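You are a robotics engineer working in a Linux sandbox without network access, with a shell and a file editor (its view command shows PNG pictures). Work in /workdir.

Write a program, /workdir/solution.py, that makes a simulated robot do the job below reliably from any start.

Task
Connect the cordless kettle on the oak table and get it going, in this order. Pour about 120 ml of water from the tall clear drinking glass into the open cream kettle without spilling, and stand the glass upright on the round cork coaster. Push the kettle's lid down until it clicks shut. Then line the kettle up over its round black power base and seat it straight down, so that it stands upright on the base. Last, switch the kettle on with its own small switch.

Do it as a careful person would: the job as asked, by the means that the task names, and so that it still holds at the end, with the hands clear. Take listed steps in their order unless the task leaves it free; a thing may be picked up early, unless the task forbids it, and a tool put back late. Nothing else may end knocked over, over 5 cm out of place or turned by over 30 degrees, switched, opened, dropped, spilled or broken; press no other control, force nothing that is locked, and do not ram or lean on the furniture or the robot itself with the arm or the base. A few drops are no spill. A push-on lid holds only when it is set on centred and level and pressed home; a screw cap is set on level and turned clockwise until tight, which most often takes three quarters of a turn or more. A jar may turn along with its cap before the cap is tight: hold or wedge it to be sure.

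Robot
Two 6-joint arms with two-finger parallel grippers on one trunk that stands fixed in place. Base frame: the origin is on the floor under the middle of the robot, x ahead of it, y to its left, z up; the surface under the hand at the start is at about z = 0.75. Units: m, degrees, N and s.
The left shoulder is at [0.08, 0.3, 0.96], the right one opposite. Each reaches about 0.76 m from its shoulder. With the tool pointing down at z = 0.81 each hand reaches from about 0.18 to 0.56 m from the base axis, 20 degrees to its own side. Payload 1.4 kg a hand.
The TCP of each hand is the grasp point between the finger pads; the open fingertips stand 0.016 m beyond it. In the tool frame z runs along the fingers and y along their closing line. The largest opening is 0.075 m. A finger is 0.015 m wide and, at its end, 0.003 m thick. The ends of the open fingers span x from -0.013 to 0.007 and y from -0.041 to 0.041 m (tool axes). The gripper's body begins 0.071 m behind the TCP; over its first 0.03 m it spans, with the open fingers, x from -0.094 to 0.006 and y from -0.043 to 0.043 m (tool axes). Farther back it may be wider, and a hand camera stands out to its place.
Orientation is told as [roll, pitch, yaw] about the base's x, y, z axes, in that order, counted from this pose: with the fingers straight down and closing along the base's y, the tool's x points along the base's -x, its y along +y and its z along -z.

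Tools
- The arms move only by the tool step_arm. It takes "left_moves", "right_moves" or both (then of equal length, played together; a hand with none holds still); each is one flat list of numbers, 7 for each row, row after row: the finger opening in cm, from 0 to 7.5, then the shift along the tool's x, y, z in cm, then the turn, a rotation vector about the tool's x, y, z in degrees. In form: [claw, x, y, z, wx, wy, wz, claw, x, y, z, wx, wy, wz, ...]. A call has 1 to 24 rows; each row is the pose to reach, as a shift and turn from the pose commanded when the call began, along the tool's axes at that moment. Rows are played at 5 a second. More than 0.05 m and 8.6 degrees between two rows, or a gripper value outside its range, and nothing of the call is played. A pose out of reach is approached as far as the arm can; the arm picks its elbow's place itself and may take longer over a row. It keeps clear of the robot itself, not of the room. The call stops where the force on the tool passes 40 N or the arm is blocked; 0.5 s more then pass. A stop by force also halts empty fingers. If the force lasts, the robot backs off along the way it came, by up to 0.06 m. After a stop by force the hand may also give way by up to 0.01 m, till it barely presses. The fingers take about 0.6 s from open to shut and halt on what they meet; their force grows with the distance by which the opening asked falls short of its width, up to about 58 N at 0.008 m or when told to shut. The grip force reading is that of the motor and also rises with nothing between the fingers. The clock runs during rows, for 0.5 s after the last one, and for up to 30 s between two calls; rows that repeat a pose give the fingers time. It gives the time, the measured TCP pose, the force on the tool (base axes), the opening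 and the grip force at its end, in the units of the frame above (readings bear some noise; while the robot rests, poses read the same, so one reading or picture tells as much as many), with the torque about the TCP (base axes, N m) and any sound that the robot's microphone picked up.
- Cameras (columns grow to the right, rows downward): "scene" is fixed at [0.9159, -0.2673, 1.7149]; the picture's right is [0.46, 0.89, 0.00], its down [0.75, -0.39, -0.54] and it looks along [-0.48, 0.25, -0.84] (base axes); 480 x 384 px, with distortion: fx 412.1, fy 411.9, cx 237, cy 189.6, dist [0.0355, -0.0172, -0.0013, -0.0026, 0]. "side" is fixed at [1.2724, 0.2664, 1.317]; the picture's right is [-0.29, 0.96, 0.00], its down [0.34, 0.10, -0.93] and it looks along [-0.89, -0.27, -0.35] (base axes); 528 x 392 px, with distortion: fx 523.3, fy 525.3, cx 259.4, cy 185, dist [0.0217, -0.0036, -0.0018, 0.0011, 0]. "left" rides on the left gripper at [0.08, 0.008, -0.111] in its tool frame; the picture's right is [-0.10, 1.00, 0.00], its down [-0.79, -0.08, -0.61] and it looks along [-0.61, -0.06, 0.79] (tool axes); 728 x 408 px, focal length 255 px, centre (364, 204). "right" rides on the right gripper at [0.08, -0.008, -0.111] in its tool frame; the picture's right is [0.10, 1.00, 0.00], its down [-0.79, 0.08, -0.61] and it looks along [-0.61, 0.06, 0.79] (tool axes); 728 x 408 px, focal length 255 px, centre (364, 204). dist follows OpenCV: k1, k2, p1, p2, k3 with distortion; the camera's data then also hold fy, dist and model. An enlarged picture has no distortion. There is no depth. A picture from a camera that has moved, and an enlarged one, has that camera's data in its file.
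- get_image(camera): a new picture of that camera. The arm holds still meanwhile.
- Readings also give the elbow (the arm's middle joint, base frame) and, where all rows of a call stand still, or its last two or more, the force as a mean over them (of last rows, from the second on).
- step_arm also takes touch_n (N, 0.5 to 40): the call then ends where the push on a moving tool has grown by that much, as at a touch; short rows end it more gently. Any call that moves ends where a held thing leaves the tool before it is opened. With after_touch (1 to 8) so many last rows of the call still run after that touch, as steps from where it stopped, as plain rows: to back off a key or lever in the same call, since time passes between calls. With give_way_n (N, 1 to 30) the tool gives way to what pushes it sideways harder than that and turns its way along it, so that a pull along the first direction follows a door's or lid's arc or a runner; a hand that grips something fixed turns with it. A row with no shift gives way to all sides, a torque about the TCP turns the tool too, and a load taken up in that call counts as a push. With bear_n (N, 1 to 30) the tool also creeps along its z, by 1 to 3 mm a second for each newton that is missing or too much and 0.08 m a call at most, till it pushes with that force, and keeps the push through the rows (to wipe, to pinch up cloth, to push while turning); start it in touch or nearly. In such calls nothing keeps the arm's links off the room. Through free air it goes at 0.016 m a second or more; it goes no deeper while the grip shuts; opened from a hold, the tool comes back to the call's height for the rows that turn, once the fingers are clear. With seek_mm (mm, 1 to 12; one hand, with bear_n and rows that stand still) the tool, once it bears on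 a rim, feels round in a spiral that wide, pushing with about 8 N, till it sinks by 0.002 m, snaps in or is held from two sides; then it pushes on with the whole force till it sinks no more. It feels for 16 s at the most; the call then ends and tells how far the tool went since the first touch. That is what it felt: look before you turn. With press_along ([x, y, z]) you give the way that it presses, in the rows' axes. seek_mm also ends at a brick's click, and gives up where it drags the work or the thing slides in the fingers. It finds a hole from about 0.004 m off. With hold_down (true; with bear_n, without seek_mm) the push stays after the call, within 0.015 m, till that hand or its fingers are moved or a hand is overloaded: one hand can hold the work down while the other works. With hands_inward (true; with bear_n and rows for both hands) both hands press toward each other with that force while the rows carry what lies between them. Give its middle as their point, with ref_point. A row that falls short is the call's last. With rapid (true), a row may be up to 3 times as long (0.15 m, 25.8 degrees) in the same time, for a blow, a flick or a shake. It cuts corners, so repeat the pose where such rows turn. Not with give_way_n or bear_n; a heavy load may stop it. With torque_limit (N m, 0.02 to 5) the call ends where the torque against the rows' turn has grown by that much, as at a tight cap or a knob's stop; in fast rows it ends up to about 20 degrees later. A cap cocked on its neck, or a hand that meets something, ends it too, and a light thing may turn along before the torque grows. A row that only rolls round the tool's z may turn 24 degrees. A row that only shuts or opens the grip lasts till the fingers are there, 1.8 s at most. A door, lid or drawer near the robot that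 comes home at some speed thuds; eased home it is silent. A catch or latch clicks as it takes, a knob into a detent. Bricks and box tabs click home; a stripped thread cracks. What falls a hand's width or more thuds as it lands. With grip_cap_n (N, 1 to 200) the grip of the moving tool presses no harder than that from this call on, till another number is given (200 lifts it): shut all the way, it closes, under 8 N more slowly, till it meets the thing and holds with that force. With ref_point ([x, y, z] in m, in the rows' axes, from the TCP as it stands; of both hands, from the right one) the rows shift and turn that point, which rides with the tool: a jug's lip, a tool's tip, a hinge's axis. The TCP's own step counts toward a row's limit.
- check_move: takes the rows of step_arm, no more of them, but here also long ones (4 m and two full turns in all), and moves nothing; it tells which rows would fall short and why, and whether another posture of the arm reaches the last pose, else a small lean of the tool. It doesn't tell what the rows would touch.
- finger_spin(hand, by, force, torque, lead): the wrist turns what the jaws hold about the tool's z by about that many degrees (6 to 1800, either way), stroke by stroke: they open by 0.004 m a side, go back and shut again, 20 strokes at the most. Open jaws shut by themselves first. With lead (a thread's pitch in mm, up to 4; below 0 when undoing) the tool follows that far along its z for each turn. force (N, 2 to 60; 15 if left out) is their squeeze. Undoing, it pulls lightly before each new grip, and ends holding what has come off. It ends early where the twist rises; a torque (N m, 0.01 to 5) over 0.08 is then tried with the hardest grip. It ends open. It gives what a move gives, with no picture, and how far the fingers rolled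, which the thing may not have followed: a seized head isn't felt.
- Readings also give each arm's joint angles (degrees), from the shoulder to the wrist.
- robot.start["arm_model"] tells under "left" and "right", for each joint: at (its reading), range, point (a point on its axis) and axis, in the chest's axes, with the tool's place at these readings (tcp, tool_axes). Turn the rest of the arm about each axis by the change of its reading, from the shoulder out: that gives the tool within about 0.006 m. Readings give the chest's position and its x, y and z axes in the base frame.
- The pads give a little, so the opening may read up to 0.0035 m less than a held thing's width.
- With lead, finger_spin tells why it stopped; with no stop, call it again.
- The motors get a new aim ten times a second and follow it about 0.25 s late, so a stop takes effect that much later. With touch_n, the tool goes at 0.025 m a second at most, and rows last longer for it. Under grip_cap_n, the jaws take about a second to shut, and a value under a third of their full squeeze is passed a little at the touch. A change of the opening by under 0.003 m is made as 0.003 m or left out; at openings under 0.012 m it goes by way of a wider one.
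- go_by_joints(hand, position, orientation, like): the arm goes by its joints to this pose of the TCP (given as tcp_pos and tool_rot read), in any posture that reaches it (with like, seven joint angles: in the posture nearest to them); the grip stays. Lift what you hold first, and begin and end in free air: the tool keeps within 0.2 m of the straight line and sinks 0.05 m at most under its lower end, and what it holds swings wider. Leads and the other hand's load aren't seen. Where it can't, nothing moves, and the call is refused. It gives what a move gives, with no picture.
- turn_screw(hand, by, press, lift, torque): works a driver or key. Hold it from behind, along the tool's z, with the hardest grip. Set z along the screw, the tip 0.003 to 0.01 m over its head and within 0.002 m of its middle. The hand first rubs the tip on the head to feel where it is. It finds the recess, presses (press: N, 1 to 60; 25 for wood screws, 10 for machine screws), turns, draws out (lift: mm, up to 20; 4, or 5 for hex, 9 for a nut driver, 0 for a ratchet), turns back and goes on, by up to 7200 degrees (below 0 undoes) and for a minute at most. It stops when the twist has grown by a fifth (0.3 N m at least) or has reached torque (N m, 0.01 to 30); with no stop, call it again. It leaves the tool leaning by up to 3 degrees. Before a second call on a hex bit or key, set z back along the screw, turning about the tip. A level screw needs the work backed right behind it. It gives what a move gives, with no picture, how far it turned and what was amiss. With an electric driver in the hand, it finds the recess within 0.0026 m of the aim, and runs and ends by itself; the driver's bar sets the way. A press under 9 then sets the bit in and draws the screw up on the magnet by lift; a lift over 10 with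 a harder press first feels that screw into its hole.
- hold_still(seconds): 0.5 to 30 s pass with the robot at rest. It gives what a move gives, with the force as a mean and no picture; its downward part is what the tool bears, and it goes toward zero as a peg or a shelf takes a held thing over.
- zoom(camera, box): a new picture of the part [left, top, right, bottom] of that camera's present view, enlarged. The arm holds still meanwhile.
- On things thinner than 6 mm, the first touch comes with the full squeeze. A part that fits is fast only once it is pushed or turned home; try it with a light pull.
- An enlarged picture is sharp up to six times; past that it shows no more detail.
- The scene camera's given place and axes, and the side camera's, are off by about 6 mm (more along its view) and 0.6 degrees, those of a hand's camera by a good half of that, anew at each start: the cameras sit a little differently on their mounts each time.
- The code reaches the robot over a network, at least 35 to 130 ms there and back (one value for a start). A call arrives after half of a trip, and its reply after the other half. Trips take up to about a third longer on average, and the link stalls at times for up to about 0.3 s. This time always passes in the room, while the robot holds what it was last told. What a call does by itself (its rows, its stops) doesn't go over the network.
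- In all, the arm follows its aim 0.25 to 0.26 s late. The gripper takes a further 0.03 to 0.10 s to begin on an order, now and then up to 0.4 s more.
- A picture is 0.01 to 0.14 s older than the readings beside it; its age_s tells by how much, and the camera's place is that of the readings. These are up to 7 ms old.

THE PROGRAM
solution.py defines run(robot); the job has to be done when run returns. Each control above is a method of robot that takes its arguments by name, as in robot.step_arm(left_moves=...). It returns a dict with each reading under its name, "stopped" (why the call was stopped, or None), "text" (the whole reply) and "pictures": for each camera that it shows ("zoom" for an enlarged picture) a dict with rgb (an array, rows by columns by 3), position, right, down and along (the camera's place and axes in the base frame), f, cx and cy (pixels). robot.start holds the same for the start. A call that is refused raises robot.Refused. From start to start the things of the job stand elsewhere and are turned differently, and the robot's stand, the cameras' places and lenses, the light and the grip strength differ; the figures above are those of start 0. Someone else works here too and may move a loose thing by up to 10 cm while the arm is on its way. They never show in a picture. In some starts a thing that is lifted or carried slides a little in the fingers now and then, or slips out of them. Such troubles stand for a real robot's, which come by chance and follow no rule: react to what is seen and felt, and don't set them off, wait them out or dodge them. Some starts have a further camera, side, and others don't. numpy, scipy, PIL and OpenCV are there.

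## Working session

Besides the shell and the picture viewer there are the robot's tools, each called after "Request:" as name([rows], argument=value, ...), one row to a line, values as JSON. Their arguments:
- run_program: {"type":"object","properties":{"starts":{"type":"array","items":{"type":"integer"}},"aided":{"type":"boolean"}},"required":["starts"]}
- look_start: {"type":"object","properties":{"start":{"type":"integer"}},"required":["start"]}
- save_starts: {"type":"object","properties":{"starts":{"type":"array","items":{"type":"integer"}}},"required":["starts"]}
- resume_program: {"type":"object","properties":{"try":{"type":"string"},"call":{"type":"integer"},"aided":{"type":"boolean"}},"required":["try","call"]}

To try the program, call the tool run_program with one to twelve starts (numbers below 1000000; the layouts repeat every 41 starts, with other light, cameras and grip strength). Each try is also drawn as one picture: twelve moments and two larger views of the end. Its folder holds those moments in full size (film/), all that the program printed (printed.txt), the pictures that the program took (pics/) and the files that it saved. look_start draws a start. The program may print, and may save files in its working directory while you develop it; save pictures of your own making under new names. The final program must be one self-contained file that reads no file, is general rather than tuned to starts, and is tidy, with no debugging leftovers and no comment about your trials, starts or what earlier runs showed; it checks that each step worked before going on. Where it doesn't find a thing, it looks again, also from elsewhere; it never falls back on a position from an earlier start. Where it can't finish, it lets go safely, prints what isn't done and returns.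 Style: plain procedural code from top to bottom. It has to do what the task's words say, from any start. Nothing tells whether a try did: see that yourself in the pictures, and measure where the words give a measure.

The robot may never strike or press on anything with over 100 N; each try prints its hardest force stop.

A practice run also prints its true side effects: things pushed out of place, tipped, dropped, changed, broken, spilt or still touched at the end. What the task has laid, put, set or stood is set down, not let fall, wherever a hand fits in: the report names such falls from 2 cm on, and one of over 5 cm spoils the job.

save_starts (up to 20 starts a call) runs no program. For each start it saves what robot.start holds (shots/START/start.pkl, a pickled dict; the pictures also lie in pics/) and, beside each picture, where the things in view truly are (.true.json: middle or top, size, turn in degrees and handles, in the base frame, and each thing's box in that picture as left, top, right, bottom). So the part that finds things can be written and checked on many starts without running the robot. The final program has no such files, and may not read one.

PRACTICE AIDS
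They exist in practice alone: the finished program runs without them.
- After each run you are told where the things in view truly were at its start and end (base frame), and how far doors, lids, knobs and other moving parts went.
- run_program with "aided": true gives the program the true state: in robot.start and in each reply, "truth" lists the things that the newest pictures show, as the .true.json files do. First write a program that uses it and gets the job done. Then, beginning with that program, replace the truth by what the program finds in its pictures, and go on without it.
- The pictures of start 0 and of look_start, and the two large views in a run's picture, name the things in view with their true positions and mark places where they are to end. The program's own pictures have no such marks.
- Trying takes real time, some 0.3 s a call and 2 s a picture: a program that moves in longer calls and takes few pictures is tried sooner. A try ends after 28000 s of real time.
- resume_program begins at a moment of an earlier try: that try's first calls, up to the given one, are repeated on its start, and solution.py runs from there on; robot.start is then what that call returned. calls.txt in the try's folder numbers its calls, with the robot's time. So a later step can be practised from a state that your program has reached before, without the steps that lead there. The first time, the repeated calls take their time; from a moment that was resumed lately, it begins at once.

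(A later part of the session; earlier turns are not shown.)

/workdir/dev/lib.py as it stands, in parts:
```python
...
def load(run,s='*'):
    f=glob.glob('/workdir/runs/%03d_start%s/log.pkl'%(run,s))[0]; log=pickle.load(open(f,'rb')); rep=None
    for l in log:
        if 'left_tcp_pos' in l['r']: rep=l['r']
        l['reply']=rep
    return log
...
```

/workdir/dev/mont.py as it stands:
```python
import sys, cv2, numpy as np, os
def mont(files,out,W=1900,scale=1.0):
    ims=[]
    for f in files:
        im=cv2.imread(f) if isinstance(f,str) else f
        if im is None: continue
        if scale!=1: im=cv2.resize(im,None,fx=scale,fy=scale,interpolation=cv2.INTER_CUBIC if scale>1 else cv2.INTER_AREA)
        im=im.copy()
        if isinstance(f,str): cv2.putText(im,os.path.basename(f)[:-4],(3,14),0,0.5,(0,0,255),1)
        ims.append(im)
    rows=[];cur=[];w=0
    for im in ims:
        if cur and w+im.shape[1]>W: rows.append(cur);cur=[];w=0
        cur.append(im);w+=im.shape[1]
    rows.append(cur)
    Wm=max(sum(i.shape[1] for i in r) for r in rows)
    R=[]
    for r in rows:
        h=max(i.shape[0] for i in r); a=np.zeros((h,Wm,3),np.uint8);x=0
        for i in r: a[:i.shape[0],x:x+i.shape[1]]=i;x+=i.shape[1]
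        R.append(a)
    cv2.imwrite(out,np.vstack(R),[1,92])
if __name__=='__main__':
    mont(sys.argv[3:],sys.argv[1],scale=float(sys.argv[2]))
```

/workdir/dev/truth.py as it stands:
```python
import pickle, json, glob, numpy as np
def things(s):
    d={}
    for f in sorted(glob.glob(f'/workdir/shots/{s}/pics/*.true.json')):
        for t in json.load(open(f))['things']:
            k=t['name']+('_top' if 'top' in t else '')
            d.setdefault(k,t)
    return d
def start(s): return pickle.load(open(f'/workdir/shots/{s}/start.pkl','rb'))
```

Request:
run_program(starts=[20,26,2,17,18,21,23,24,27,28,29,30], aided=true)

```text
start 20: the program ran to its end; ended at 310 s after 233 calls; force stops 0; side effects: none; picture: runs/027_start20/film.png
truly, at the start (base frame, m): tall glass middle [0.479, -0.311, 0.838], turned -97.0 degrees; kettle middle [0.52, -0.075, 0.848], turned -82.0 degrees; coaster middle [0.71, -0.348, 0.753], turned 79.0 degrees; kettle lid middle [0.523, -0.097, 1.006], turned to 81.8 degrees (shut 0.0, open 82.0); kettle base top [0.531, 0.311, 0.767], turned -105.0 degrees; kettle switch middle [0.427, -0.113, 0.772], turned to 0.0 degrees (shut 0.0, open 14.0); kettle base cord middle [0.53, 0.334, 0.793]; kettle base middle [0.531, 0.311, 0.761], turned -105.0 degrees; kettle plug middle [0.52, 0.458, 0.89], turned 0.0 degrees; water jug middle [0.55, -0.65, 0.855], turned 120.0 degrees; sugar bowl lid middle [0.53, -0.41, 0.826], turned 90.0 degrees; sugar bowl middle [0.53, -0.41, 0.782], turned 90.0 degrees; spray bottle middle [0.52, -0.86, 0.885], turned 70.0 degrees; iron plug middle [0.77, 0.458, 0.89], turned 0.0 degrees
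truly, at the end (base frame, m): tall glass middle [0.708, -0.349, 0.844], turned -146.0 degrees; kettle middle [0.504, 0.288, 0.868], turned -121.0 degrees; coaster middle [0.71, -0.348, 0.753], turned 79.0 degrees; kettle lid middle [0.51, 0.309, 0.97], turned to -0.0 degrees (shut 0.0, open 82.0); kettle base top [0.53, 0.315, 0.767], turned -104.0 degrees; kettle switch middle [0.418, 0.321, 0.776], turned to 14.0 degrees (shut 0.0, open 14.0); kettle plug middle [0.52, 0.458, 0.89], turned 0.0 degrees; sugar bowl lid middle [0.53, -0.41, 0.826], turned 90.0 degrees; kettle base cord middle [0.531, 0.34, 0.783]; kettle base middle [0.53, 0.315, 0.761], turned -104.0 degrees; sugar bowl middle [0.53, -0.41, 0.782], turned 90.0 degrees
truly, parts that move: kettle lid turns from 0 (shut) to 82 (open) degrees: 81.8 at the start, -0 to 82 on the way, -0 at the end; kettle switch turns from 0 (shut) to 14 (open) degrees: 0 at the start, 0 to 14 on the way, 14 at the end; iron heat dial turns from 0 (shut) to 270 (open) degrees: 0 at the start, 0 to 0 on the way, 0 at the end
Poured about 129 ml.
All steps are done.
calls 233 sim 309.8 real 1126 cpu 57

start 26: the program ran to its end; ended at 274 s after 191 calls; force stops 0; side effects: none; picture: runs/027_start26/film.png
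truly, at the start (base frame, m): tall glass middle [0.441, -0.289, 0.838], turned 143.0 degrees; kettle middle [0.452, -0.068, 0.848], turned 109.0 degrees; coaster middle [0.58, -0.305, 0.753], turned 3.0 degrees; kettle lid middle [0.444, -0.048, 1.006], turned to 81.8 degrees (shut 0.0, open 82.0); kettle base top [0.484, 0.281, 0.767], turned 17.0 degrees; kettle switch middle [0.535, -0.014, 0.772], turned to 0.0 degrees (shut 0.0, open 14.0); kettle plug middle [0.42, 0.458, 0.89], turned 0.0 degrees; kettle base middle [0.484, 0.281, 0.761], turned 17.0 degrees; sugar bowl lid middle [0.43, -0.41, 0.826], turned 90.0 degrees; kettle base cord middle [0.481, 0.42, 0.774]; sugar bowl middle [0.43, -0.41, 0.782], turned 90.0 degrees; iron plug middle [0.67, 0.458, 0.89], turned 0.0 degrees; water jug middle [0.45, -0.65, 0.855], turned 120.0 degrees; upholstery button middle [0.675, -0.44, 0.758], turned 90.0 degrees
truly, at the end (base frame, m): tall glass middle [0.579, -0.306, 0.844], turned 157.0 degrees; kettle middle [0.466, 0.257, 0.864], turned -124.0 degrees; coaster middle [0.58, -0.305, 0.753], turned 3.0 degrees; kettle lid middle [0.482, 0.28, 0.965], turned to -0.0 degrees (shut 0.0, open 82.0); kettle base top [0.484, 0.281, 0.767], turned 17.0 degrees; kettle switch middle [0.374, 0.292, 0.779], turned to 14.0 degrees (shut 0.0, open 14.0); kettle plug middle [0.42, 0.458, 0.89], turned 0.0 degrees; sugar bowl lid middle [0.43, -0.41, 0.826], turned 90.0 degrees; sugar bowl middle [0.43, -0.41, 0.782], turned 90.0 degrees; kettle base middle [0.484, 0.281, 0.761], turned 17.0 degrees; kettle base cord middle [0.481, 0.42, 0.774]
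truly, parts that move: kettle lid turns from 0 (shut) to 82 (open) degrees: 81.8 at the start, -0 to 81.9 on the way, -0 at the end; kettle switch turns from 0 (shut) to 14 (open) degrees: 0 at the start, 0 to 14 on the way, 14 at the end; iron heat dial turns from 0 (shut) to 270 (open) degrees: 0 at the start, 0 to 0 on the way, 0 at the end
Poured about 115 ml.
All steps are done.
calls 191 sim 273.5 real 1015 cpu 50

start 2: the program ran to its end; ended at 236 s after 164 calls; force stops 0; side effects: none; picture: runs/027_start2/film.png
truly, at the start (base frame, m): tall glass middle [0.36, -0.29, 0.838], turned 146.0 degrees; kettle middle [0.509, -0.036, 0.848], turned 174.0 degrees; coaster middle [0.568, -0.219, 0.753], turned -8.0 degrees; kettle lid middle [0.487, -0.034, 1.006], turned to 81.8 degrees (shut 0.0, open 82.0); kettle base top [0.371, 0.207, 0.767], turned -6.0 degrees; kettle switch middle [0.495, 0.063, 0.772], turned to 0.0 degrees (shut 0.0, open 14.0); kettle base cord middle [0.424, 0.355, 0.783]; sugar bowl lid middle [0.38, -0.41, 0.826], turned 90.0 degrees; kettle plug middle [0.37, 0.458, 0.89], turned 0.0 degrees; sugar bowl middle [0.38, -0.41, 0.782], turned 90.0 degrees; kettle base middle [0.371, 0.207, 0.761], turned -6.0 degrees; iron plug middle [0.62, 0.458, 0.89], turned 0.0 degrees; upholstery button middle [0.625, -0.44, 0.758], turned 90.0 degrees; upholstery button middle [0.62, -0.55, 0.758], turned 90.0 degrees; upholstery button middle [0.67, -0.5, 0.758], turned 90.0 degrees; water jug middle [0.4, -0.65, 0.855], turned 120.0 degrees
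truly, at the end (base frame, m): tall glass middle [0.572, -0.221, 0.844], turned -144.0 degrees; kettle middle [0.346, 0.184, 0.864], turned -140.0 degrees; coaster middle [0.569, -0.219, 0.753], turned -8.0 degrees; kettle lid middle [0.367, 0.202, 0.965], turned to -0.0 degrees (shut 0.0, open 82.0); kettle base top [0.371, 0.207, 0.767], turned -6.0 degrees; kettle switch middle [0.266, 0.241, 0.779], turned to 14.0 degrees (shut 0.0, open 14.0); kettle plug middle [0.37, 0.458, 0.89], turned 0.0 degrees; sugar bowl lid middle [0.38, -0.41, 0.826], turned 90.0 degrees; kettle base cord middle [0.424, 0.355, 0.783]; sugar bowl middle [0.38, -0.41, 0.782], turned 90.0 degrees; kettle base middle [0.371, 0.207, 0.761], turned -6.0 degrees; iron plug middle [0.62, 0.458, 0.89], turned 0.0 degrees
truly, parts that move: kettle lid turns from 0 (shut) to 82 (open) degrees: 81.8 at the start, -0 to 81.8 on the way, -0 at the end; kettle switch turns from 0 (shut) to 14 (open) degrees: 0 at the start, 0 to 14 on the way, 14 at the end; iron heat dial turns from 0 (shut) to 270 (open) degrees: 0 at the start, 0 to 0 on the way, 0 at the end
Poured about 116 ml.
All steps are done.
calls 164 sim 236.3 real 1001 cpu 45

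start 17: the program ran to its end; ended at 295 s after 208 calls; force stops 0; side effects: none; picture: runs/027_start17/film.png
truly, at the start (base frame, m): tall glass middle [0.378, -0.253, 0.838], turned -25.0 degrees; kettle middle [0.476, -0.035, 0.848], turned -160.0 degrees; coaster middle [0.519, -0.244, 0.753], turned 26.0 degrees; kettle lid middle [0.456, -0.043, 1.006], turned to 81.8 degrees (shut 0.0, open 82.0); kettle base top [0.39, 0.251, 0.767], turned 60.0 degrees; kettle switch middle [0.421, 0.048, 0.772], turned to 0.0 degrees (shut 0.0, open 14.0); kettle base middle [0.39, 0.251, 0.761], turned 60.0 degrees; sugar bowl lid middle [0.38, -0.36, 0.826], turned 90.0 degrees; sugar bowl middle [0.38, -0.36, 0.782], turned 90.0 degrees; kettle base cord middle [0.367, 0.45, 0.773]; upholstery button middle [0.625, -0.39, 0.758], turned 90.0 degrees; upholstery button middle [0.67, -0.45, 0.758], turned 90.0 degrees; upholstery button middle [0.62, -0.5, 0.758], turned 90.0 degrees; iron plug middle [0.62, 0.508, 0.89], turned 0.0 degrees; armrest cover middle [0.77, -0.166, 0.765], its own corners [[0.894, -0.323, 0.765], [0.893, -0.029, 0.765], [0.666, -0.019, 0.769], [0.666, -0.311, 0.766]], 100% lying open; water jug middle [0.4, -0.6, 0.855], turned 120.0 degrees
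truly, at the end (base frame, m): tall glass middle [0.517, -0.243, 0.844], turned 13.0 degrees; kettle middle [0.363, 0.228, 0.864], turned -141.0 degrees; coaster middle [0.519, -0.244, 0.753], turned 26.0 degrees; kettle lid middle [0.385, 0.246, 0.965], turned to -0.0 degrees (shut 0.0, open 82.0); kettle base top [0.39, 0.251, 0.767], turned 60.0 degrees; kettle switch middle [0.285, 0.287, 0.779], turned to 14.0 degrees (shut 0.0, open 14.0); kettle plug middle [0.37, 0.508, 0.89], turned 0.0 degrees; sugar bowl lid middle [0.38, -0.36, 0.826], turned 90.0 degrees; sugar bowl middle [0.38, -0.36, 0.782], turned 90.0 degrees; kettle base middle [0.39, 0.251, 0.761], turned 60.0 degrees; kettle base cord middle [0.367, 0.45, 0.773]; water jug middle [0.4, -0.6, 0.855], turned 120.0 degrees
truly, parts that move: kettle lid turns from 0 (shut) to 82 (open) degrees: 81.8 at the start, -0 to 81.9 on the way, -0 at the end; kettle switch turns from 0 (shut) to 14 (open) degrees: 0 at the start, 0 to 14 on the way, 14 at the end; iron heat dial turns from 0 (shut) to 270 (open) degrees: 0 at the start, 0 to 0 on the way, 0 at the end
Poured about 119 ml.
Trouble with seating the kettle on its base: the left arm stopped: stopped in row 4 (left hand): the held thing left the tool; the commanded pose is now the measured one.
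All steps are done.
calls 208 sim 294.6 real 1105 cpu 59

start 18: the program ran to its end; ended at 345 s after 231 calls; force stops 0; side effects: none; picture: runs/027_start18/film.png
truly, at the start (base frame, m): tall glass middle [0.484, -0.204, 0.838], turned -64.0 degrees; kettle middle [0.598, -0.005, 0.848], turned -125.0 degrees; coaster middle [0.671, -0.246, 0.753], turned 16.0 degrees; kettle lid middle [0.586, -0.023, 1.006], turned to 81.8 degrees (shut 0.0, open 82.0); kettle base top [0.544, 0.295, 0.767], turned 96.0 degrees; kettle switch middle [0.505, 0.032, 0.772], turned to 0.0 degrees (shut 0.0, open 14.0); sugar bowl lid middle [0.53, -0.41, 0.826], turned 90.0 degrees; kettle plug middle [0.52, 0.458, 0.89], turned 0.0 degrees; kettle base middle [0.544, 0.295, 0.761], turned 96.0 degrees; kettle base cord middle [0.483, 0.436, 0.773]; sugar bowl middle [0.53, -0.41, 0.782], turned 90.0 degrees; water jug middle [0.55, -0.65, 0.855], turned 120.0 degrees; iron plug middle [0.77, 0.458, 0.89], turned 0.0 degrees; upholstery button middle [0.775, -0.44, 0.758], turned 90.0 degrees
truly, at the end (base frame, m): tall glass middle [0.671, -0.243, 0.844], turned -118.0 degrees; kettle middle [0.526, 0.271, 0.864], turned -124.0 degrees; coaster middle [0.671, -0.246, 0.753], turned 16.0 degrees; kettle lid middle [0.542, 0.294, 0.965], turned to -0.0 degrees (shut 0.0, open 82.0); kettle base top [0.544, 0.295, 0.767], turned 96.0 degrees; kettle switch middle [0.434, 0.306, 0.779], turned to 14.0 degrees (shut 0.0, open 14.0); kettle plug middle [0.52, 0.458, 0.89], turned 0.0 degrees; sugar bowl lid middle [0.53, -0.41, 0.826], turned 90.0 degrees; kettle base cord middle [0.483, 0.436, 0.773]; sugar bowl middle [0.53, -0.41,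 0.782], turned 90.0 degrees; kettle base middle [0.544, 0.295, 0.761], turned 96.0 degrees
truly, parts that move: kettle lid turns from 0 (shut) to 82 (open) degrees: 81.8 at the start, -0 to 82 on the way, -0 at the end; kettle switch turns from 0 (shut) to 14 (open) degrees: 0 at the start, 0 to 14 on the way, 14 at the end; iron heat dial turns from 0 (shut) to 270 (open) degrees: 0 at the start, 0 to 0 on the way, 0 at the end
Poured about 121 ml.
Trouble with seating the kettle on its base: the left arm stopped: stopped in row 5 (left hand): the held thing left the tool; the commanded pose is now the measured one.
All steps are done.
calls 231 sim 345.4 real 1183 cpu 63

start 21: the program ran to its end; ended at 297 s after 205 calls; force stops 0; side effects: none; picture: runs/027_start21/film.png
truly, at the start (base frame, m): tall glass middle [0.441, -0.22, 0.838], turned 157.0 degrees; kettle middle [0.442, -0.044, 0.848], turned 90.0 degrees; coaster middle [0.568, -0.306, 0.753], turned -84.0 degrees; kettle lid middle [0.442, -0.022, 1.006], turned to 81.8 degrees (shut 0.0, open 82.0); kettle base top [0.495, 0.259, 0.767], turned -164.0 degrees; kettle switch middle [0.539, -0.02, 0.772], turned to 0.0 degrees (shut 0.0, open 14.0); kettle base cord middle [0.41, 0.322, 0.789]; kettle plug middle [0.42, 0.458, 0.89], turned 0.0 degrees; kettle base middle [0.495, 0.259, 0.761], turned -164.0 degrees; sugar bowl lid middle [0.43, -0.41, 0.826], turned 90.0 degrees; sugar bowl middle [0.43, -0.41, 0.782], turned 90.0 degrees; iron plug middle [0.67, 0.458, 0.89], turned 0.0 degrees; water jug middle [0.45, -0.65, 0.855], turned 120.0 degrees; upholstery button middle [0.675, -0.44, 0.758], turned 90.0 degrees
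truly, at the end (base frame, m): tall glass middle [0.566, -0.307, 0.844], turned 104.0 degrees; kettle middle [0.474, 0.235, 0.864], turned -129.0 degrees; coaster middle [0.568, -0.306, 0.753], turned -84.0 degrees; kettle lid middle [0.493, 0.256, 0.965], turned to -0.0 degrees (shut 0.0, open 82.0); kettle base top [0.495, 0.259, 0.767], turned -164.0 degrees; kettle switch middle [0.386, 0.277, 0.779], turned to 14.0 degrees (shut 0.0, open 14.0); kettle plug middle [0.42, 0.458, 0.89], turned 0.0 degrees; kettle base cord middle [0.41, 0.322, 0.789]; sugar bowl lid middle [0.43, -0.41, 0.826], turned 90.0 degrees; sugar bowl middle [0.43, -0.41, 0.782], turned 90.0 degrees; kettle base middle [0.495, 0.259, 0.761], turned -164.0 degrees
truly, parts that move: kettle lid turns from 0 (shut) to 82 (open) degrees: 81.8 at the start, -0 to 81.9 on the way, -0 at the end; kettle switch turns from 0 (shut) to 14 (open) degrees: 0 at the start, 0 to 14 on the way, 14 at the end; iron heat dial turns from 0 (shut) to 270 (open) degrees: 0 at the start, 0 to 0 on the way, 0 at the end
Poured about 131 ml.
Trouble with seating the kettle on its base: the left arm stopped: stopped in row 8 (left hand): the held thing left the tool; the commanded pose is now the measured one.
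All steps are done.
calls 205 sim 297.3 real 1144 cpu 65

start 23: the program ran to its end; ended at 215 s after 151 calls; force stops 0; side effects: none; picture: runs/027_start23/film.png
truly, at the start (base frame, m): tall glass middle [0.343, -0.23, 0.838], turned 93.0 degrees; kettle middle [0.48, 0.021, 0.848], turned 90.0 degrees; coaster middle [0.54, -0.182, 0.753], turned -24.0 degrees; kettle lid middle [0.479, 0.043, 1.006], turned to 81.8 degrees (shut 0.0, open 82.0); kettle base top [0.486, 0.306, 0.767], turned 180.0 degrees; kettle switch middle [0.577, 0.045, 0.772], turned to 0.0 degrees (shut 0.0, open 14.0); sugar bowl lid middle [0.38, -0.36, 0.826], turned 90.0 degrees; sugar bowl middle [0.38, -0.36, 0.782], turned 90.0 degrees; kettle base cord middle [0.371, 0.384, 0.785]; kettle base middle [0.486, 0.306, 0.761], turned 180.0 degrees; kettle plug middle [0.37, 0.508, 0.89], turned 0.0 degrees; upholstery button middle [0.625, -0.39, 0.758], turned 90.0 degrees; iron plug middle [0.62, 0.508, 0.89], turned 0.0 degrees; water jug middle [0.4, -0.6, 0.855], turned 120.0 degrees; upholstery button middle [0.62, -0.5, 0.758], turned 90.0 degrees; iron heat dial middle [0.78, 0.185, 0.835], turned to 0.0 degrees (shut 0.0, open 270.0)
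truly, at the end (base frame, m): tall glass middle [0.533, -0.177, 0.844], turned 79.0 degrees; kettle middle [0.467, 0.281, 0.864], turned -124.0 degrees; coaster middle [0.54, -0.182, 0.753], turned -24.0 degrees; kettle lid middle [0.483, 0.303, 0.965], turned to -0.0 degrees (shut 0.0, open 82.0); kettle base top [0.486, 0.306, 0.767], turned 180.0 degrees; kettle switch middle [0.375, 0.315, 0.779], turned to 14.0 degrees (shut 0.0, open 14.0); sugar bowl lid middle [0.38, -0.36, 0.826], turned 90.0 degrees; kettle plug middle [0.37, 0.508, 0.89], turned 0.0 degrees; kettle base cord middle [0.371, 0.384, 0.785]; sugar bowl middle [0.38, -0.36, 0.782], turned 90.0 degrees; kettle base middle [0.486, 0.306, 0.761], turned 180.0 degrees; water jug middle [0.4, -0.6, 0.855], turned 120.0 degrees
truly, parts that move: kettle lid turns from 0 (shut) to 82 (open) degrees: 81.8 at the start, -0 to 81.8 on the way, -0 at the end; kettle switch turns from 0 (shut) to 14 (open) degrees: 0 at the start, 0 to 14 on the way, 14 at the end; iron heat dial turns from 0 (shut) to 270 (open) degrees: 0 at the start, 0 to 0 on the way, 0 at the end
Poured about 120 ml.
All steps are done.
calls 151 sim 215.2 real 878 cpu 51

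start 24: the program ran to its end; ended at 370 s after 253 calls; force stops 0; side effects: none; picture: runs/027_start24/film.png
truly, at the start (base frame, m): tall glass middle [0.326, -0.129, 0.838], turned 83.0 degrees; kettle middle [0.493, -0.027, 0.848], turned 86.0 degrees; coaster middle [0.578, -0.206, 0.753], turned -91.0 degrees; kettle lid middle [0.494, -0.005, 1.006], turned to 81.8 degrees (shut 0.0, open 82.0); kettle base top [0.453, 0.382, 0.767], turned 154.0 degrees; kettle switch middle [0.591, -0.009, 0.772], turned to 0.0 degrees (shut 0.0, open 14.0); sugar bowl lid middle [0.38, -0.31, 0.826], turned 90.0 degrees; sugar bowl middle [0.38, -0.31, 0.782], turned 90.0 degrees; kettle base middle [0.453, 0.382, 0.761], turned 154.0 degrees; kettle base cord middle [0.341, 0.479, 0.774]; kettle plug middle [0.37, 0.558, 0.89], turned 0.0 degrees; water jug middle [0.4, -0.55, 0.855], turned 120.0 degrees; upholstery button middle [0.625, -0.34, 0.758], turned 90.0 degrees; upholstery button middle [0.62, -0.45, 0.758], turned 90.0 degrees; upholstery button middle [0.67, -0.4, 0.758], turned 90.0 degrees; iron plug middle [0.62, 0.558, 0.89], turned 0.0 degrees
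truly, at the end (base frame, m): tall glass middle [0.574, -0.207, 0.844], turned 86.0 degrees; kettle middle [0.437, 0.353, 0.864], turned -114.0 degrees; coaster middle [0.578, -0.206, 0.753], turned -91.0 degrees; kettle lid middle [0.449, 0.378, 0.965], turned to -0.0 degrees (shut 0.0, open 82.0); kettle base top [0.453, 0.382, 0.767], turned 155.0 degrees; kettle switch middle [0.341, 0.37, 0.779], turned to 14.0 degrees (shut 0.0, open 14.0); sugar bowl lid middle [0.38, -0.31, 0.826], turned 90.0 degrees; sugar bowl middle [0.38, -0.31, 0.782], turned 90.0 degrees; kettle plug middle [0.37, 0.558, 0.89], turned 0.0 degrees; kettle base cord middle [0.341, 0.479, 0.774]; kettle base middle [0.453, 0.382, 0.761], turned 155.0 degrees; water jug middle [0.4, -0.55, 0.855], turned 120.0 degrees
truly, parts that move: kettle lid turns from 0 (shut) to 82 (open) degrees: 81.8 at the start, -0 to 81.9 on the way, -0 at the end; kettle switch turns from 0 (shut) to 14 (open) degrees: 0 at the start, 0 to 14 on the way, 14 at the end; dial turns from 0 (shut) to 355 (open) degrees: 0 at the start, 0 to 0 on the way, 0 at the end; iron heat dial turns from 0 (shut) to 270 (open) degrees: 0 at the start, 0 to 0 on the way, 0 at the end
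Poured about 118 ml.
Trouble with seating the kettle on its base: the left arm stopped: stopped in row 8 (left hand): the held thing left the tool; the commanded pose is now the measured one.
All steps are done.
calls 253 sim 370.4 real 1211 cpu 72

start 27: the program ran to its end; ended at 279 s after 188 calls; force stops 0; side effects: none; picture: runs/027_start27/film.png
truly, at the start (base frame, m): tall glass middle [0.359, -0.185, 0.838], turned -54.0 degrees; kettle middle [0.52, 0.02, 0.848], turned -108.0 degrees; coaster middle [0.533, -0.275, 0.753], turned -53.0 degrees; kettle lid middle [0.514, -0.001, 1.006], turned to 81.8 degrees (shut 0.0, open 82.0); kettle base top [0.498, 0.28, 0.767], turned 166.0 degrees; kettle switch middle [0.421, 0.028, 0.772], turned to 0.0 degrees (shut 0.0, open 14.0); sugar bowl lid middle [0.38, -0.36, 0.826], turned 90.0 degrees; sugar bowl middle [0.38, -0.36, 0.782], turned 90.0 degrees; kettle base cord middle [0.376, 0.382, 0.785]; kettle base middle [0.498, 0.28, 0.761], turned 166.0 degrees; kettle plug middle [0.37, 0.508, 0.89], turned 0.0 degrees; upholstery button middle [0.625, -0.39, 0.758], turned 90.0 degrees; iron plug middle [0.62, 0.508, 0.89], turned 0.0 degrees; water jug middle [0.4, -0.6, 0.855], turned 120.0 degrees; upholstery button middle [0.62, -0.5, 0.758], turned 90.0 degrees; upholstery button middle [0.67, -0.45, 0.758], turned 90.0 degrees
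truly, at the end (base frame, m): tall glass middle [0.536, -0.276, 0.844], turned -131.0 degrees; kettle middle [0.479, 0.258, 0.864], turned -124.0 degrees; coaster middle [0.533, -0.275, 0.753], turned -53.0 degrees; kettle lid middle [0.495, 0.281, 0.965], turned to -0.0 degrees (shut 0.0, open 82.0); kettle base top [0.498, 0.28, 0.767], turned 166.0 degrees; kettle switch middle [0.387, 0.292, 0.779], turned to 14.0 degrees (shut 0.0, open 14.0); sugar bowl lid middle [0.38, -0.36, 0.826], turned 90.0 degrees; kettle plug middle [0.37, 0.508, 0.89], turned 0.0 degrees; kettle base cord middle [0.376, 0.382, 0.785]; sugar bowl middle [0.38, -0.36, 0.782], turned 90.0 degrees; kettle base middle [0.498, 0.28, 0.761], turned 166.0 degrees; water jug middle [0.4, -0.6, 0.855], turned 120.0 degrees
truly, parts that move: kettle lid turns from 0 (shut) to 82 (open) degrees: 81.8 at the start, -0 to 82 on the way, -0 at the end; kettle switch turns from 0 (shut) to 14 (open) degrees: 0 at the start, 0 to 14 on the way, 14 at the end; iron heat dial turns from 0 (shut) to 270 (open) degrees: 0 at the start, 0 to 0 on the way, 0 at the end
Poured about 116 ml.
All steps are done.
calls 188 sim 278.7 real 980 cpu 50

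start 28: the program ran to its end; ended at 234 s after 166 calls; force stops 0; side effects: sugar bowl tipped; sugar bowl was pushed out of place; picture: runs/027_start28/film.png
truly, at the start (base frame, m): tall glass middle [0.366, -0.236, 0.838], turned -99.0 degrees; kettle middle [0.493, -0.021, 0.848], turned 84.0 degrees; coaster middle [0.515, -0.25, 0.753], turned 179.0 degrees; kettle lid middle [0.495, 0.001, 1.006], turned to 81.8 degrees (shut 0.0, open 82.0); kettle base top [0.503, 0.34, 0.767], turned -170.0 degrees; kettle switch middle [0.592, -0.007, 0.772], turned to 0.0 degrees (shut 0.0, open 14.0); sugar bowl lid middle [0.38, -0.36, 0.826], turned 90.0 degrees; kettle base cord middle [0.381, 0.393, 0.782]; sugar bowl middle [0.38, -0.36, 0.782], turned 90.0 degrees; kettle base middle [0.503, 0.34, 0.761], turned -170.0 degrees; upholstery button middle [0.625, -0.39, 0.758], turned 90.0 degrees; kettle plug middle [0.37, 0.508, 0.89], turned 0.0 degrees; upholstery button middle [0.67, -0.45, 0.758], turned 90.0 degrees; upholstery button middle [0.62, -0.5, 0.758], turned 90.0 degrees; iron plug middle [0.62, 0.508, 0.89], turned 0.0 degrees; armrest cover middle [0.77, -0.166, 0.765], its own corners [[0.894, -0.323, 0.765], [0.893, -0.029, 0.765], [0.666, -0.019, 0.769], [0.666, -0.311, 0.766]], 100% lying open
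truly, at the end (base frame, m): tall glass middle [0.518, -0.25, 0.844], turned -112.0 degrees; kettle middle [0.487, 0.311, 0.864], turned -119.0 degrees; coaster middle [0.515, -0.25, 0.753], turned 179.0 degrees; kettle lid middle [0.501, 0.335, 0.965], turned to -0.0 degrees (shut 0.0, open 82.0); kettle base top [0.503, 0.34, 0.767], turned -170.0 degrees; kettle switch middle [0.392, 0.337, 0.779], turned to 14.0 degrees (shut 0.0, open 14.0); kettle plug middle [0.37, 0.508, 0.89], turned 0.0 degrees; sugar bowl lid middle [0.315, -0.409, 0.811], turned 110.0 degrees; sugar bowl middle [0.345, -0.385, 0.791], turned 110.0 degrees; kettle base cord middle [0.381, 0.393, 0.782]; kettle base middle [0.503, 0.34, 0.761], turned -170.0 degrees; water jug middle [0.4, -0.6, 0.855], turned 120.0 degrees
truly, parts that move: kettle lid turns from 0 (shut) to 82 (open) degrees: 81.8 at the start, -0 to 81.9 on the way, -0 at the end; kettle switch turns from 0 (shut) to 14 (open) degrees: 0 at the start, 0 to 14 on the way, 14 at the end; iron heat dial turns from 0 (shut) to 270 (open) degrees: 0 at the start, 0 to 0 on the way, 0 at the end; dial turns from 0 (shut) to 355 (open) degrees: 0 at the start, 0 to 0 on the way, 0 at the end
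Poured about 116 ml.
All steps are done.
calls 166 sim 234.2 real 839 cpu 46

start 29: the program ran to its end; ended at 269 s after 180 calls; force stops 0; side effects: none; picture: runs/027_start29/film.png
truly, at the start (base frame, m): tall glass middle [0.342, -0.243, 0.838], turned 51.0 degrees; kettle middle [0.502, 0.007, 0.848], turned -163.0 degrees; coaster middle [0.543, -0.234, 0.753], turned 143.0 degrees; kettle lid middle [0.481, 0.0, 1.006], turned to 81.8 degrees (shut 0.0, open 82.0); kettle base top [0.51, 0.313, 0.767], turned 2.0 degrees; kettle switch middle [0.45, 0.092, 0.772], turned to 0.0 degrees (shut 0.0, open 14.0); sugar bowl lid middle [0.38, -0.36, 0.826], turned 90.0 degrees; sugar bowl middle [0.38, -0.36, 0.782], turned 90.0 degrees; kettle base middle [0.51, 0.313, 0.761], turned 2.0 degrees; kettle base cord middle [0.486, 0.433, 0.797]; upholstery button middle [0.625, -0.39, 0.758], turned 90.0 degrees; iron plug middle [0.62, 0.508, 0.89], turned 0.0 degrees; water jug middle [0.4, -0.6, 0.855], turned 120.0 degrees; upholstery button middle [0.62, -0.5, 0.758], turned 90.0 degrees; upholstery button middle [0.67, -0.45, 0.758], turned 90.0 degrees; lid middle [0.66, -0.6, 0.839], turned 90.0 degrees
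truly, at the end (base frame, m): tall glass middle [0.541, -0.238, 0.844], turned 71.0 degrees; kettle middle [0.49, 0.289, 0.864], turned -124.0 degrees; coaster middle [0.543, -0.234, 0.753], turned 143.0 degrees; kettle lid middle [0.506, 0.312, 0.965], turned to -0.0 degrees (shut 0.0, open 82.0); kettle base top [0.51, 0.313, 0.767], turned 2.0 degrees; kettle switch middle [0.397, 0.322, 0.779], turned to 14.0 degrees (shut 0.0, open 14.0); kettle plug middle [0.37, 0.508, 0.89], turned 0.0 degrees; sugar bowl lid middle [0.38, -0.36, 0.826], turned 90.0 degrees; sugar bowl middle [0.38, -0.36, 0.782], turned 90.0 degrees; kettle base cord middle [0.486, 0.433, 0.797]; kettle base middle [0.51, 0.313, 0.761], turned 2.0 degrees; water jug middle [0.4, -0.6, 0.855], turned 120.0 degrees
truly, parts that move: kettle lid turns from 0 (shut) to 82 (open) degrees: 81.8 at the start, -0 to 81.8 on the way, -0 at the end; kettle switch turns from 0 (shut) to 14 (open) degrees: 0 at the start, 0 to 14 on the way, 14 at the end; dial turns from 0 (shut) to 355 (open) degrees: 0 at the start, 0 to 0 on the way, 0 at the end; iron heat dial turns from 0 (shut) to 270 (open) degrees: 0 at the start, 0 to 0 on the way, 0 at the end
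Poured about 119 ml.
All steps are done.
calls 180 sim 269.3 real 1004 cpu 49

start 30: the program ran to its end; ended at 256 s after 181 calls; force stops 0; side effects: none; picture: runs/027_start30/film.png
truly, at the start (base frame, m): tall glass middle [0.345, -0.15, 0.838], turned 155.0 degrees; kettle middle [0.482, -0.008, 0.848], turned -2.0 degrees; coaster middle [0.522, -0.266, 0.753], turned 147.0 degrees; kettle lid middle [0.504, -0.009, 1.006], turned to 81.8 degrees (shut 0.0, open 82.0); kettle base top [0.381, 0.411, 0.767], turned 66.0 degrees; kettle switch middle [0.502, -0.106, 0.772], turned to 0.0 degrees (shut 0.0, open 14.0); sugar bowl lid middle [0.38, -0.31, 0.826], turned 90.0 degrees; sugar bowl middle [0.38, -0.31, 0.782], turned 90.0 degrees; kettle base middle [0.381, 0.411, 0.761], turned 66.0 degrees; kettle plug middle [0.37, 0.558, 0.89], turned 0.0 degrees; water jug middle [0.4, -0.55, 0.855], turned 120.0 degrees; kettle base cord middle [0.336, 0.535, 0.777]; upholstery button middle [0.625, -0.34, 0.758], turned 90.0 degrees; upholstery button middle [0.67, -0.4, 0.758], turned 90.0 degrees; iron plug middle [0.62, 0.558, 0.89], turned 0.0 degrees; lid middle [0.66, -0.55, 0.839], turned 90.0 degrees
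truly, at the end (base frame, m): tall glass middle [0.519, -0.268, 0.844], turned 162.0 degrees; kettle middle [0.371, 0.378, 0.864], turned -104.0 degrees; coaster middle [0.522, -0.266, 0.753], turned 147.0 degrees; kettle lid middle [0.378, 0.405, 0.965], turned to -0.0 degrees (shut 0.0, open 82.0); kettle base top [0.381, 0.411, 0.767], turned 66.0 degrees; kettle switch middle [0.273, 0.378, 0.778], turned to 14.0 degrees (shut 0.0, open 14.0); sugar bowl lid middle [0.38, -0.31, 0.826], turned 90.0 degrees; sugar bowl middle [0.38, -0.31, 0.782], turned 90.0 degrees; kettle plug middle [0.37, 0.558, 0.89], turned 0.0 degrees; kettle base middle [0.381, 0.411, 0.761], turned 66.0 degrees; water jug middle [0.4, -0.55, 0.855], turned 120.0 degrees; kettle base cord middle [0.336, 0.535, 0.777]
truly, parts that move: kettle lid turns from 0 (shut) to 82 (open) degrees: 81.8 at the start, -0 to 81.9 on the way, -0 at the end; kettle switch turns from 0 (shut) to 14 (open) degrees: 0 at the start, 0 to 14 on the way, 14 at the end; dial turns from 0 (shut) to 355 (open) degrees: 0 at the start, 0 to 0 on the way, 0 at the end; iron heat dial turns from 0 (shut) to 270 (open) degrees: 0 at the start, 0 to 0 on the way, 0 at the end
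Poured about 119 ml.
All steps are done.
calls 181 sim 256.4 real 1033 cpu 52
```

```bash
cd /workdir/runs; for s in 17 18 21 24; do echo == $s; grep -n -B6 -A6 'left the tool' 027_start$s/trace.txt | cut -c1-200 | head -14; done
```

```text
== 17
79-#129 206s observe kettle 0mm le:0.13 est [0.479 0.02  0.75 ] y99 t0.0 | true err [-3. -3.] foot 0.750 y100 t0.0 age 0
80-#129 206s learn_trim 1mm [ 0.   0.8  0.3 -0.3 -0.1 -0. ]
81-#133 211s grasp left kettle grip [ 78.   2. 133.] down 51.6 roll -1.1 w 0.0202
82-#134 214s carry W 11.3 lag 81mm est [0.474 0.023 0.776] y99 t1.7 | true err [-2. -2.] foot 0.768 y100 t2.0 age 0
83-#136 214s observe_held le:0.16 ri:0.13 grip [ 80.   2. 134.] down 51.5 roll -1.3 w 0.0202 est [0.473 0.022 0.773] y99 t1.9 | true err [-3. -4.] foot 0.768 y100 t2.0 age 0
84-#136 214s learn_trim 19mm [-0.1 -1.3 -0.7  0.7 -0.1 -0.2]
85:#137 214s !! stopped in row 4 (left hand): the held thing left the tool; the commanded pose is now the measured one []
86:#138 217s carry RAISED RuntimeError('the left arm stopped: stopped in row 4 (left hand): the held thing left the tool; the commanded pose is now the measured one') 
87-#141 222s let_go 
88-#152 230s find kettle True le:0.28 ri:0.40 ri:0.41 sc:0.04 sc:0.09 si:0.01 si:0.01 est [0.478 0.028 0.75 ] y100 t0.0 | true err [-1. -4.] foot 0.750 y100 t0.0 age 0
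89-#152 230s find base True le:0.40 ri:0.43 ri:0.45 sc:0.00 sc:0.23 si:0.00 si:0.42 est [0.389 0.248 0.75 ] y0 t0.0 | true err [-1. -3.] foot 0.750 y60 t0.0 age 0
90-#152 230s find coaster True le:0.48 ri:0.40 ri:0.34 sc:0.39 sc:0.42 si:0.26 si:0.35 est [ 0.518 -0.247  0.75 ] y0 t0.0 | true err [-1. -3.] foot 0.750 y26 t0.0 age 0
91-#152 230s find glass True le:0.03 ri:0.21 ri:0.36 sc:0.40 sc:0.37 si:0.30 si:0.23 est [ 0.515 -0.247  0.756] y-10 t0.0 | true err [-2. -4.] foot 0.756 y13 t0.0 age 0
92-#154 236s observe base 0mm ri:0.36 est [0.389 0.248 0.75 ] y0 t0.0 | true err [-1. -3.] foot 0.750 y60 t0.0 age 0
== 18
99-#155 252s observe kettle 1mm le:0.07 ri:0.19 est [0.485 0.021 0.75 ] y98 t0.0 | true err [-3. -3.] foot 0.750 y99 t0.0 age 0
100-#155 252s learn_trim 4mm [-0.3  0.5  0.1 -0.4  0.2 -0.5]
101-#159 258s grasp left kettle grip [ 77.   3. 134.] down 51.6 roll -1.4 w 0.0201
102-#160 261s carry W 11.3 lag 79mm est [0.482 0.021 0.78 ] y98 t1.4 | true err [-1. -1.] foot 0.771 y99 t2.0 age 0
103-#162 261s observe_held le:0.13 ri:0.19 grip [ 79.   2. 134.] down 51.3 roll -1.2 w 0.0201 est [0.479 0.02  0.777] y99 t2.0 | true err [-4. -3.] foot 0.771 y99 t2.0 age 0
104-#162 261s learn_trim 16mm [-0.3 -1.2 -0.6  0.5  0.3 -0.1]
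105:#163 261s !! stopped in row 5 (left hand): the held thing left the tool; the commanded pose is now the measured one []
106:#164 264s carry RAISED RuntimeError('the left arm stopped: stopped in row 5 (left hand): the held thing left the tool; the commanded pose is now the measured one') 
107-#167 269s let_go 
108-#178 278s find kettle True le:0.26 ri:0.36 ri:0.37 sc:0.30 sc:0.33 si:0.24 si:0.24 est [0.481 0.057 0.75 ] y96 t0.0 | true err [ 0. -1.] foot 0.750 y96 t0.0 age 0
109-#178 278s find base True le:0.38 ri:0.31 ri:0.26 sc:0.44 sc:0.45 si:0.47 si:0.46 est [0.544 0.294 0.75 ] y-0 t0.0 | true err [-0. -1.] foot 0.750 y96 t0.0 age 0
110-#178 278s find coaster True le:0.00 ri:0.34 ri:0.38 sc:0.32 sc:0.00 si:0.39 si:0.00 est [ 0.67  -0.246  0.75 ] y-0 t0.0 | true err [-1.  0.] foot 0.750 y16 t0.0 age 0
111-#178 278s find glass True le:0.00 ri:0.07 ri:0.10 sc:0.43 sc:0.00 si:0.30 si:0.30 est [ 0.672 -0.245  0.756] y11 t0.0 | true err [ 1. -2.] foot 0.756 y-118 t0.0 age 0
112-#180 284s observe base 0mm ri:0.20 est [0.544 0.293 0.75 ] y-0 t0.0 | true err [ 0. -2.] foot 0.750 y96 t0.0 age 0
== 21
77-#130 200s observe kettle 1mm le:0.13 est [ 0.463 -0.007  0.75 ] y91 t0.0 | true err [ 1. -2.] foot 0.750 y92 t0.0 age 0
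78-#130 200s learn_trim 1mm [-0.3  0.7  0.1 -0.1  0.4 -0.3]
79-#134 205s grasp left kettle grip [ 79.   1. 135.] down 51.7 roll -1.1 w 0.0202
80-#135 208s carry W 11.3 lag 78mm est [ 0.458 -0.007  0.776] y91 t1.7 | true err [ 1. -2.] foot 0.768 y92 t2.0 age 0
81-#137 208s observe_held le:0.15 ri:0.25 grip [ 82.   1. 135.] down 51.0 roll -1.1 w 0.0200 est [ 0.457 -0.007  0.775] y91 t2.1 | true err [ 1. -4.] foot 0.768 y92 t2.0 age 0
82-#137 208s learn_trim 19mm [-0.2 -1.  -1.1  1.3  0.5 -0.1]
83:#138 208s !! stopped in row 8 (left hand): the held thing left the tool; the commanded pose is now the measured one []
84:#139 213s carry RAISED RuntimeError('the left arm stopped: stopped in row 8 (left hand): the held thing left the tool; the commanded pose is now the measured one') 
85-#142 217s let_go 
86-#153 225s find kettle True si:-0.10 sc:0.34 sc:0.34 le:0.17 ri:0.35 ri:0.34 si:0.16 si:0.14 est [0.456 0.079 0.75 ] y121 t0.0 | true err [-1. -3.] foot 0.749 y120 t1.0 age 0
87-#153 225s find base True le:0.12 ri:0.13 ri:0.00 sc:0.42 sc:0.45 si:0.00 si:0.28 est [0.496 0.255 0.75 ] y0 t0.0 | true err [ 1. -4.] foot 0.750 y-164 t0.0 age 0
88-#153 225s find coaster True le:0.47 ri:0.44 ri:0.42 sc:0.29 sc:0.00 si:0.36 si:0.45 est [ 0.567 -0.309  0.75 ] y0 t0.0 | true err [-1. -3.] foot 0.750 y-84 t0.0 age 0
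89-#153 225s find glass True si:0.01 le:-0.04 ri:0.22 ri:0.35 sc:0.41 sc:0.00 si:0.14 si:0.01 est [ 0.568 -0.309  0.756] y-17 t0.0 | true err [ 2. -2.] foot 0.756 y104 t0.0 age 0
90-#157 238s observe base 0mm ri:0.07 le:0.08 sc:0.44 est [0.495 0.255 0.75 ] y0 t0.0 | true err [ 0. -4.] foot 0.750 y-164 t0.0 age 0
== 24
107-#161 249s observe kettle 0mm le:0.15 est [0.477 0.002 0.75 ] y93 t0.0 | true err [-1. -5.] foot 0.750 y94 t0.0 age 0
108-#161 249s learn_trim 2mm [-0.2  0.8 -0.1  0.1  0.3 -0.2]
109-#165 255s grasp left kettle grip [ 77.   1. 134.] down 51.6 roll -1.1 w 0.0202
110-#166 258s carry W 11.3 lag 78mm est [0.473 0.004 0.777] y93 t1.6 | true err [-1. -3.] foot 0.769 y94 t2.0 age 0
111-#168 258s observe_held le:0.17 ri:0.25 grip [ 80.   1. 133.] down 51.4 roll -1.4 w 0.0202 est [0.472 0.002 0.777] y93 t1.7 | true err [-1. -5.] foot 0.769 y94 t2.0 age 0
112-#168 258s learn_trim 18mm [-0.2 -0.9 -1.2  1.1  0.3 -0.1]
113:#169 258s !! stopped in row 8 (left hand): the held thing left the tool; the commanded pose is now the measured one ['heard: click']
114:#170 262s carry RAISED RuntimeError('the left arm stopped: stopped in row 8 (left hand): the held thing left the tool; the commanded pose is now the measured one') 
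115-#173 267s let_go 
116-#184 275s find kettle True si:0.14 sc:0.35 sc:0.34 le:0.21 ri:0.34 ri:0.31 si:0.19 si:0.14 est [0.456 0.096 0.75 ] y124 t0.0 | true err [ 0. -5.] foot 0.750 y125 t0.0 age 0
117-#184 275s find base True le:0.42 ri:0.34 ri:0.00 sc:0.00 sc:0.46 si:0.00 si:0.39 est [0.453 0.377 0.75 ] y-0 t0.0 | true err [-0. -5.] foot 0.750 y154 t0.0 age 0
118-#184 275s find coaster True le:0.50 ri:0.35 ri:0.40 sc:0.38 sc:0.30 si:0.26 si:0.34 est [ 0.578 -0.21   0.75 ] y-0 t0.0 | true err [-0. -4.] foot 0.750 y-91 t0.0 age 0
119-#184 275s find glass True si:-0.05 le:-0.08 ri:0.11 ri:0.28 sc:0.45 sc:0.41 si:0.10 si:-0.05 est [ 0.574 -0.211  0.756] y60 t0.0 | true err [ 0. -4.] foot 0.756 y86 t0.0 age 0
120-#186 288s observe kettle 1mm le:0.27 est [0.455 0.097 0.75 ] y124 t0.0 | true err [-1. -4.] foot 0.750 y125 t0.0 age 0
```

```bash
cd /workdir/dev; cat > tx.py <<'E'
from lib import *
import sys
log=load(int(sys.argv[1]),sys.argv[2]); name=sys.argv[3]; last=None
for i,l in enumerate(log):
    t=l['truth'].get(name)
    if t and (last is None or np.linalg.norm(np.array(t['centre'])-last)>0.002):
        last=np.array(t['centre']); print(i,l['name'],l['kw'].get('camera'),t['centre'],t.get('tilt'),t['n'])
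    if t: seen=t['n']
E
python tx.py 27 28 'sugar bowl'; grep -n 'find\|grasp\|let_go' ../runs/027_start28/trace.txt | cut -c1-220
```

```text
0 start None [0.38, -0.36, 0.782] 0 0
97 step_arm None [0.364, -0.381, 0.793] 37 97
100 step_arm None [0.345, -0.386, 0.791] 60 100
1:#17 15s find kettle True sc:0.23 sc:0.22 le:0.24 ri:0.30 ri:0.31 si:0.14 si:0.11 est [ 0.498 -0.057  0.75 ] y84 t0.0 | true err [ 8. -4.] foot 0.750 y84 t0.0 age 0
2:#17 15s find base True sc:0.00 sc:0.29 le:0.29 ri:0.46 ri:0.51 si:0.00 si:0.26 est [0.513 0.336 0.75 ] y0 t0.0 | true err [10. -4.] foot 0.750 y-170 t0.0 age 0
3:#17 15s find coaster True sc:0.43 sc:0.51 le:0.50 ri:0.37 ri:0.21 si:0.44 si:0.51 est [ 0.523 -0.255  0.75 ] y0 t0.0 | true err [ 8. -5.] foot 0.750 y179 t0.0 age 0
4:#17 15s find bowl False si:0.00 le:0.04 ri:0.00 ri:0.00 sc:0.05 sc:0.00 si:-0.06 si:0.00 
5:#17 15s find glass True sc:0.32 sc:0.22 le:0.06 ri:0.41 ri:0.56 si:0.20 si:0.17 est [ 0.375 -0.239  0.75 ] y-0 t0.0 | true err [ 9. -3.] foot 0.750 y-99 t0.0 age 0
15:#30 48s grasp left kettle grip [121.   0. 106.] down 29.8 roll -0.2 w 0.0220
17:#34 55s let_go 
25:#47 76s grasp right glass grip [  2.  -0. 101.] down 24.0 roll -0.0 w 0.0595
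60:#97 152s let_go 
79:#132 191s grasp left kettle grip [ 77.   1. 134.] down 51.9 roll -1.0 w 0.0201
90:#148 212s let_go 
```

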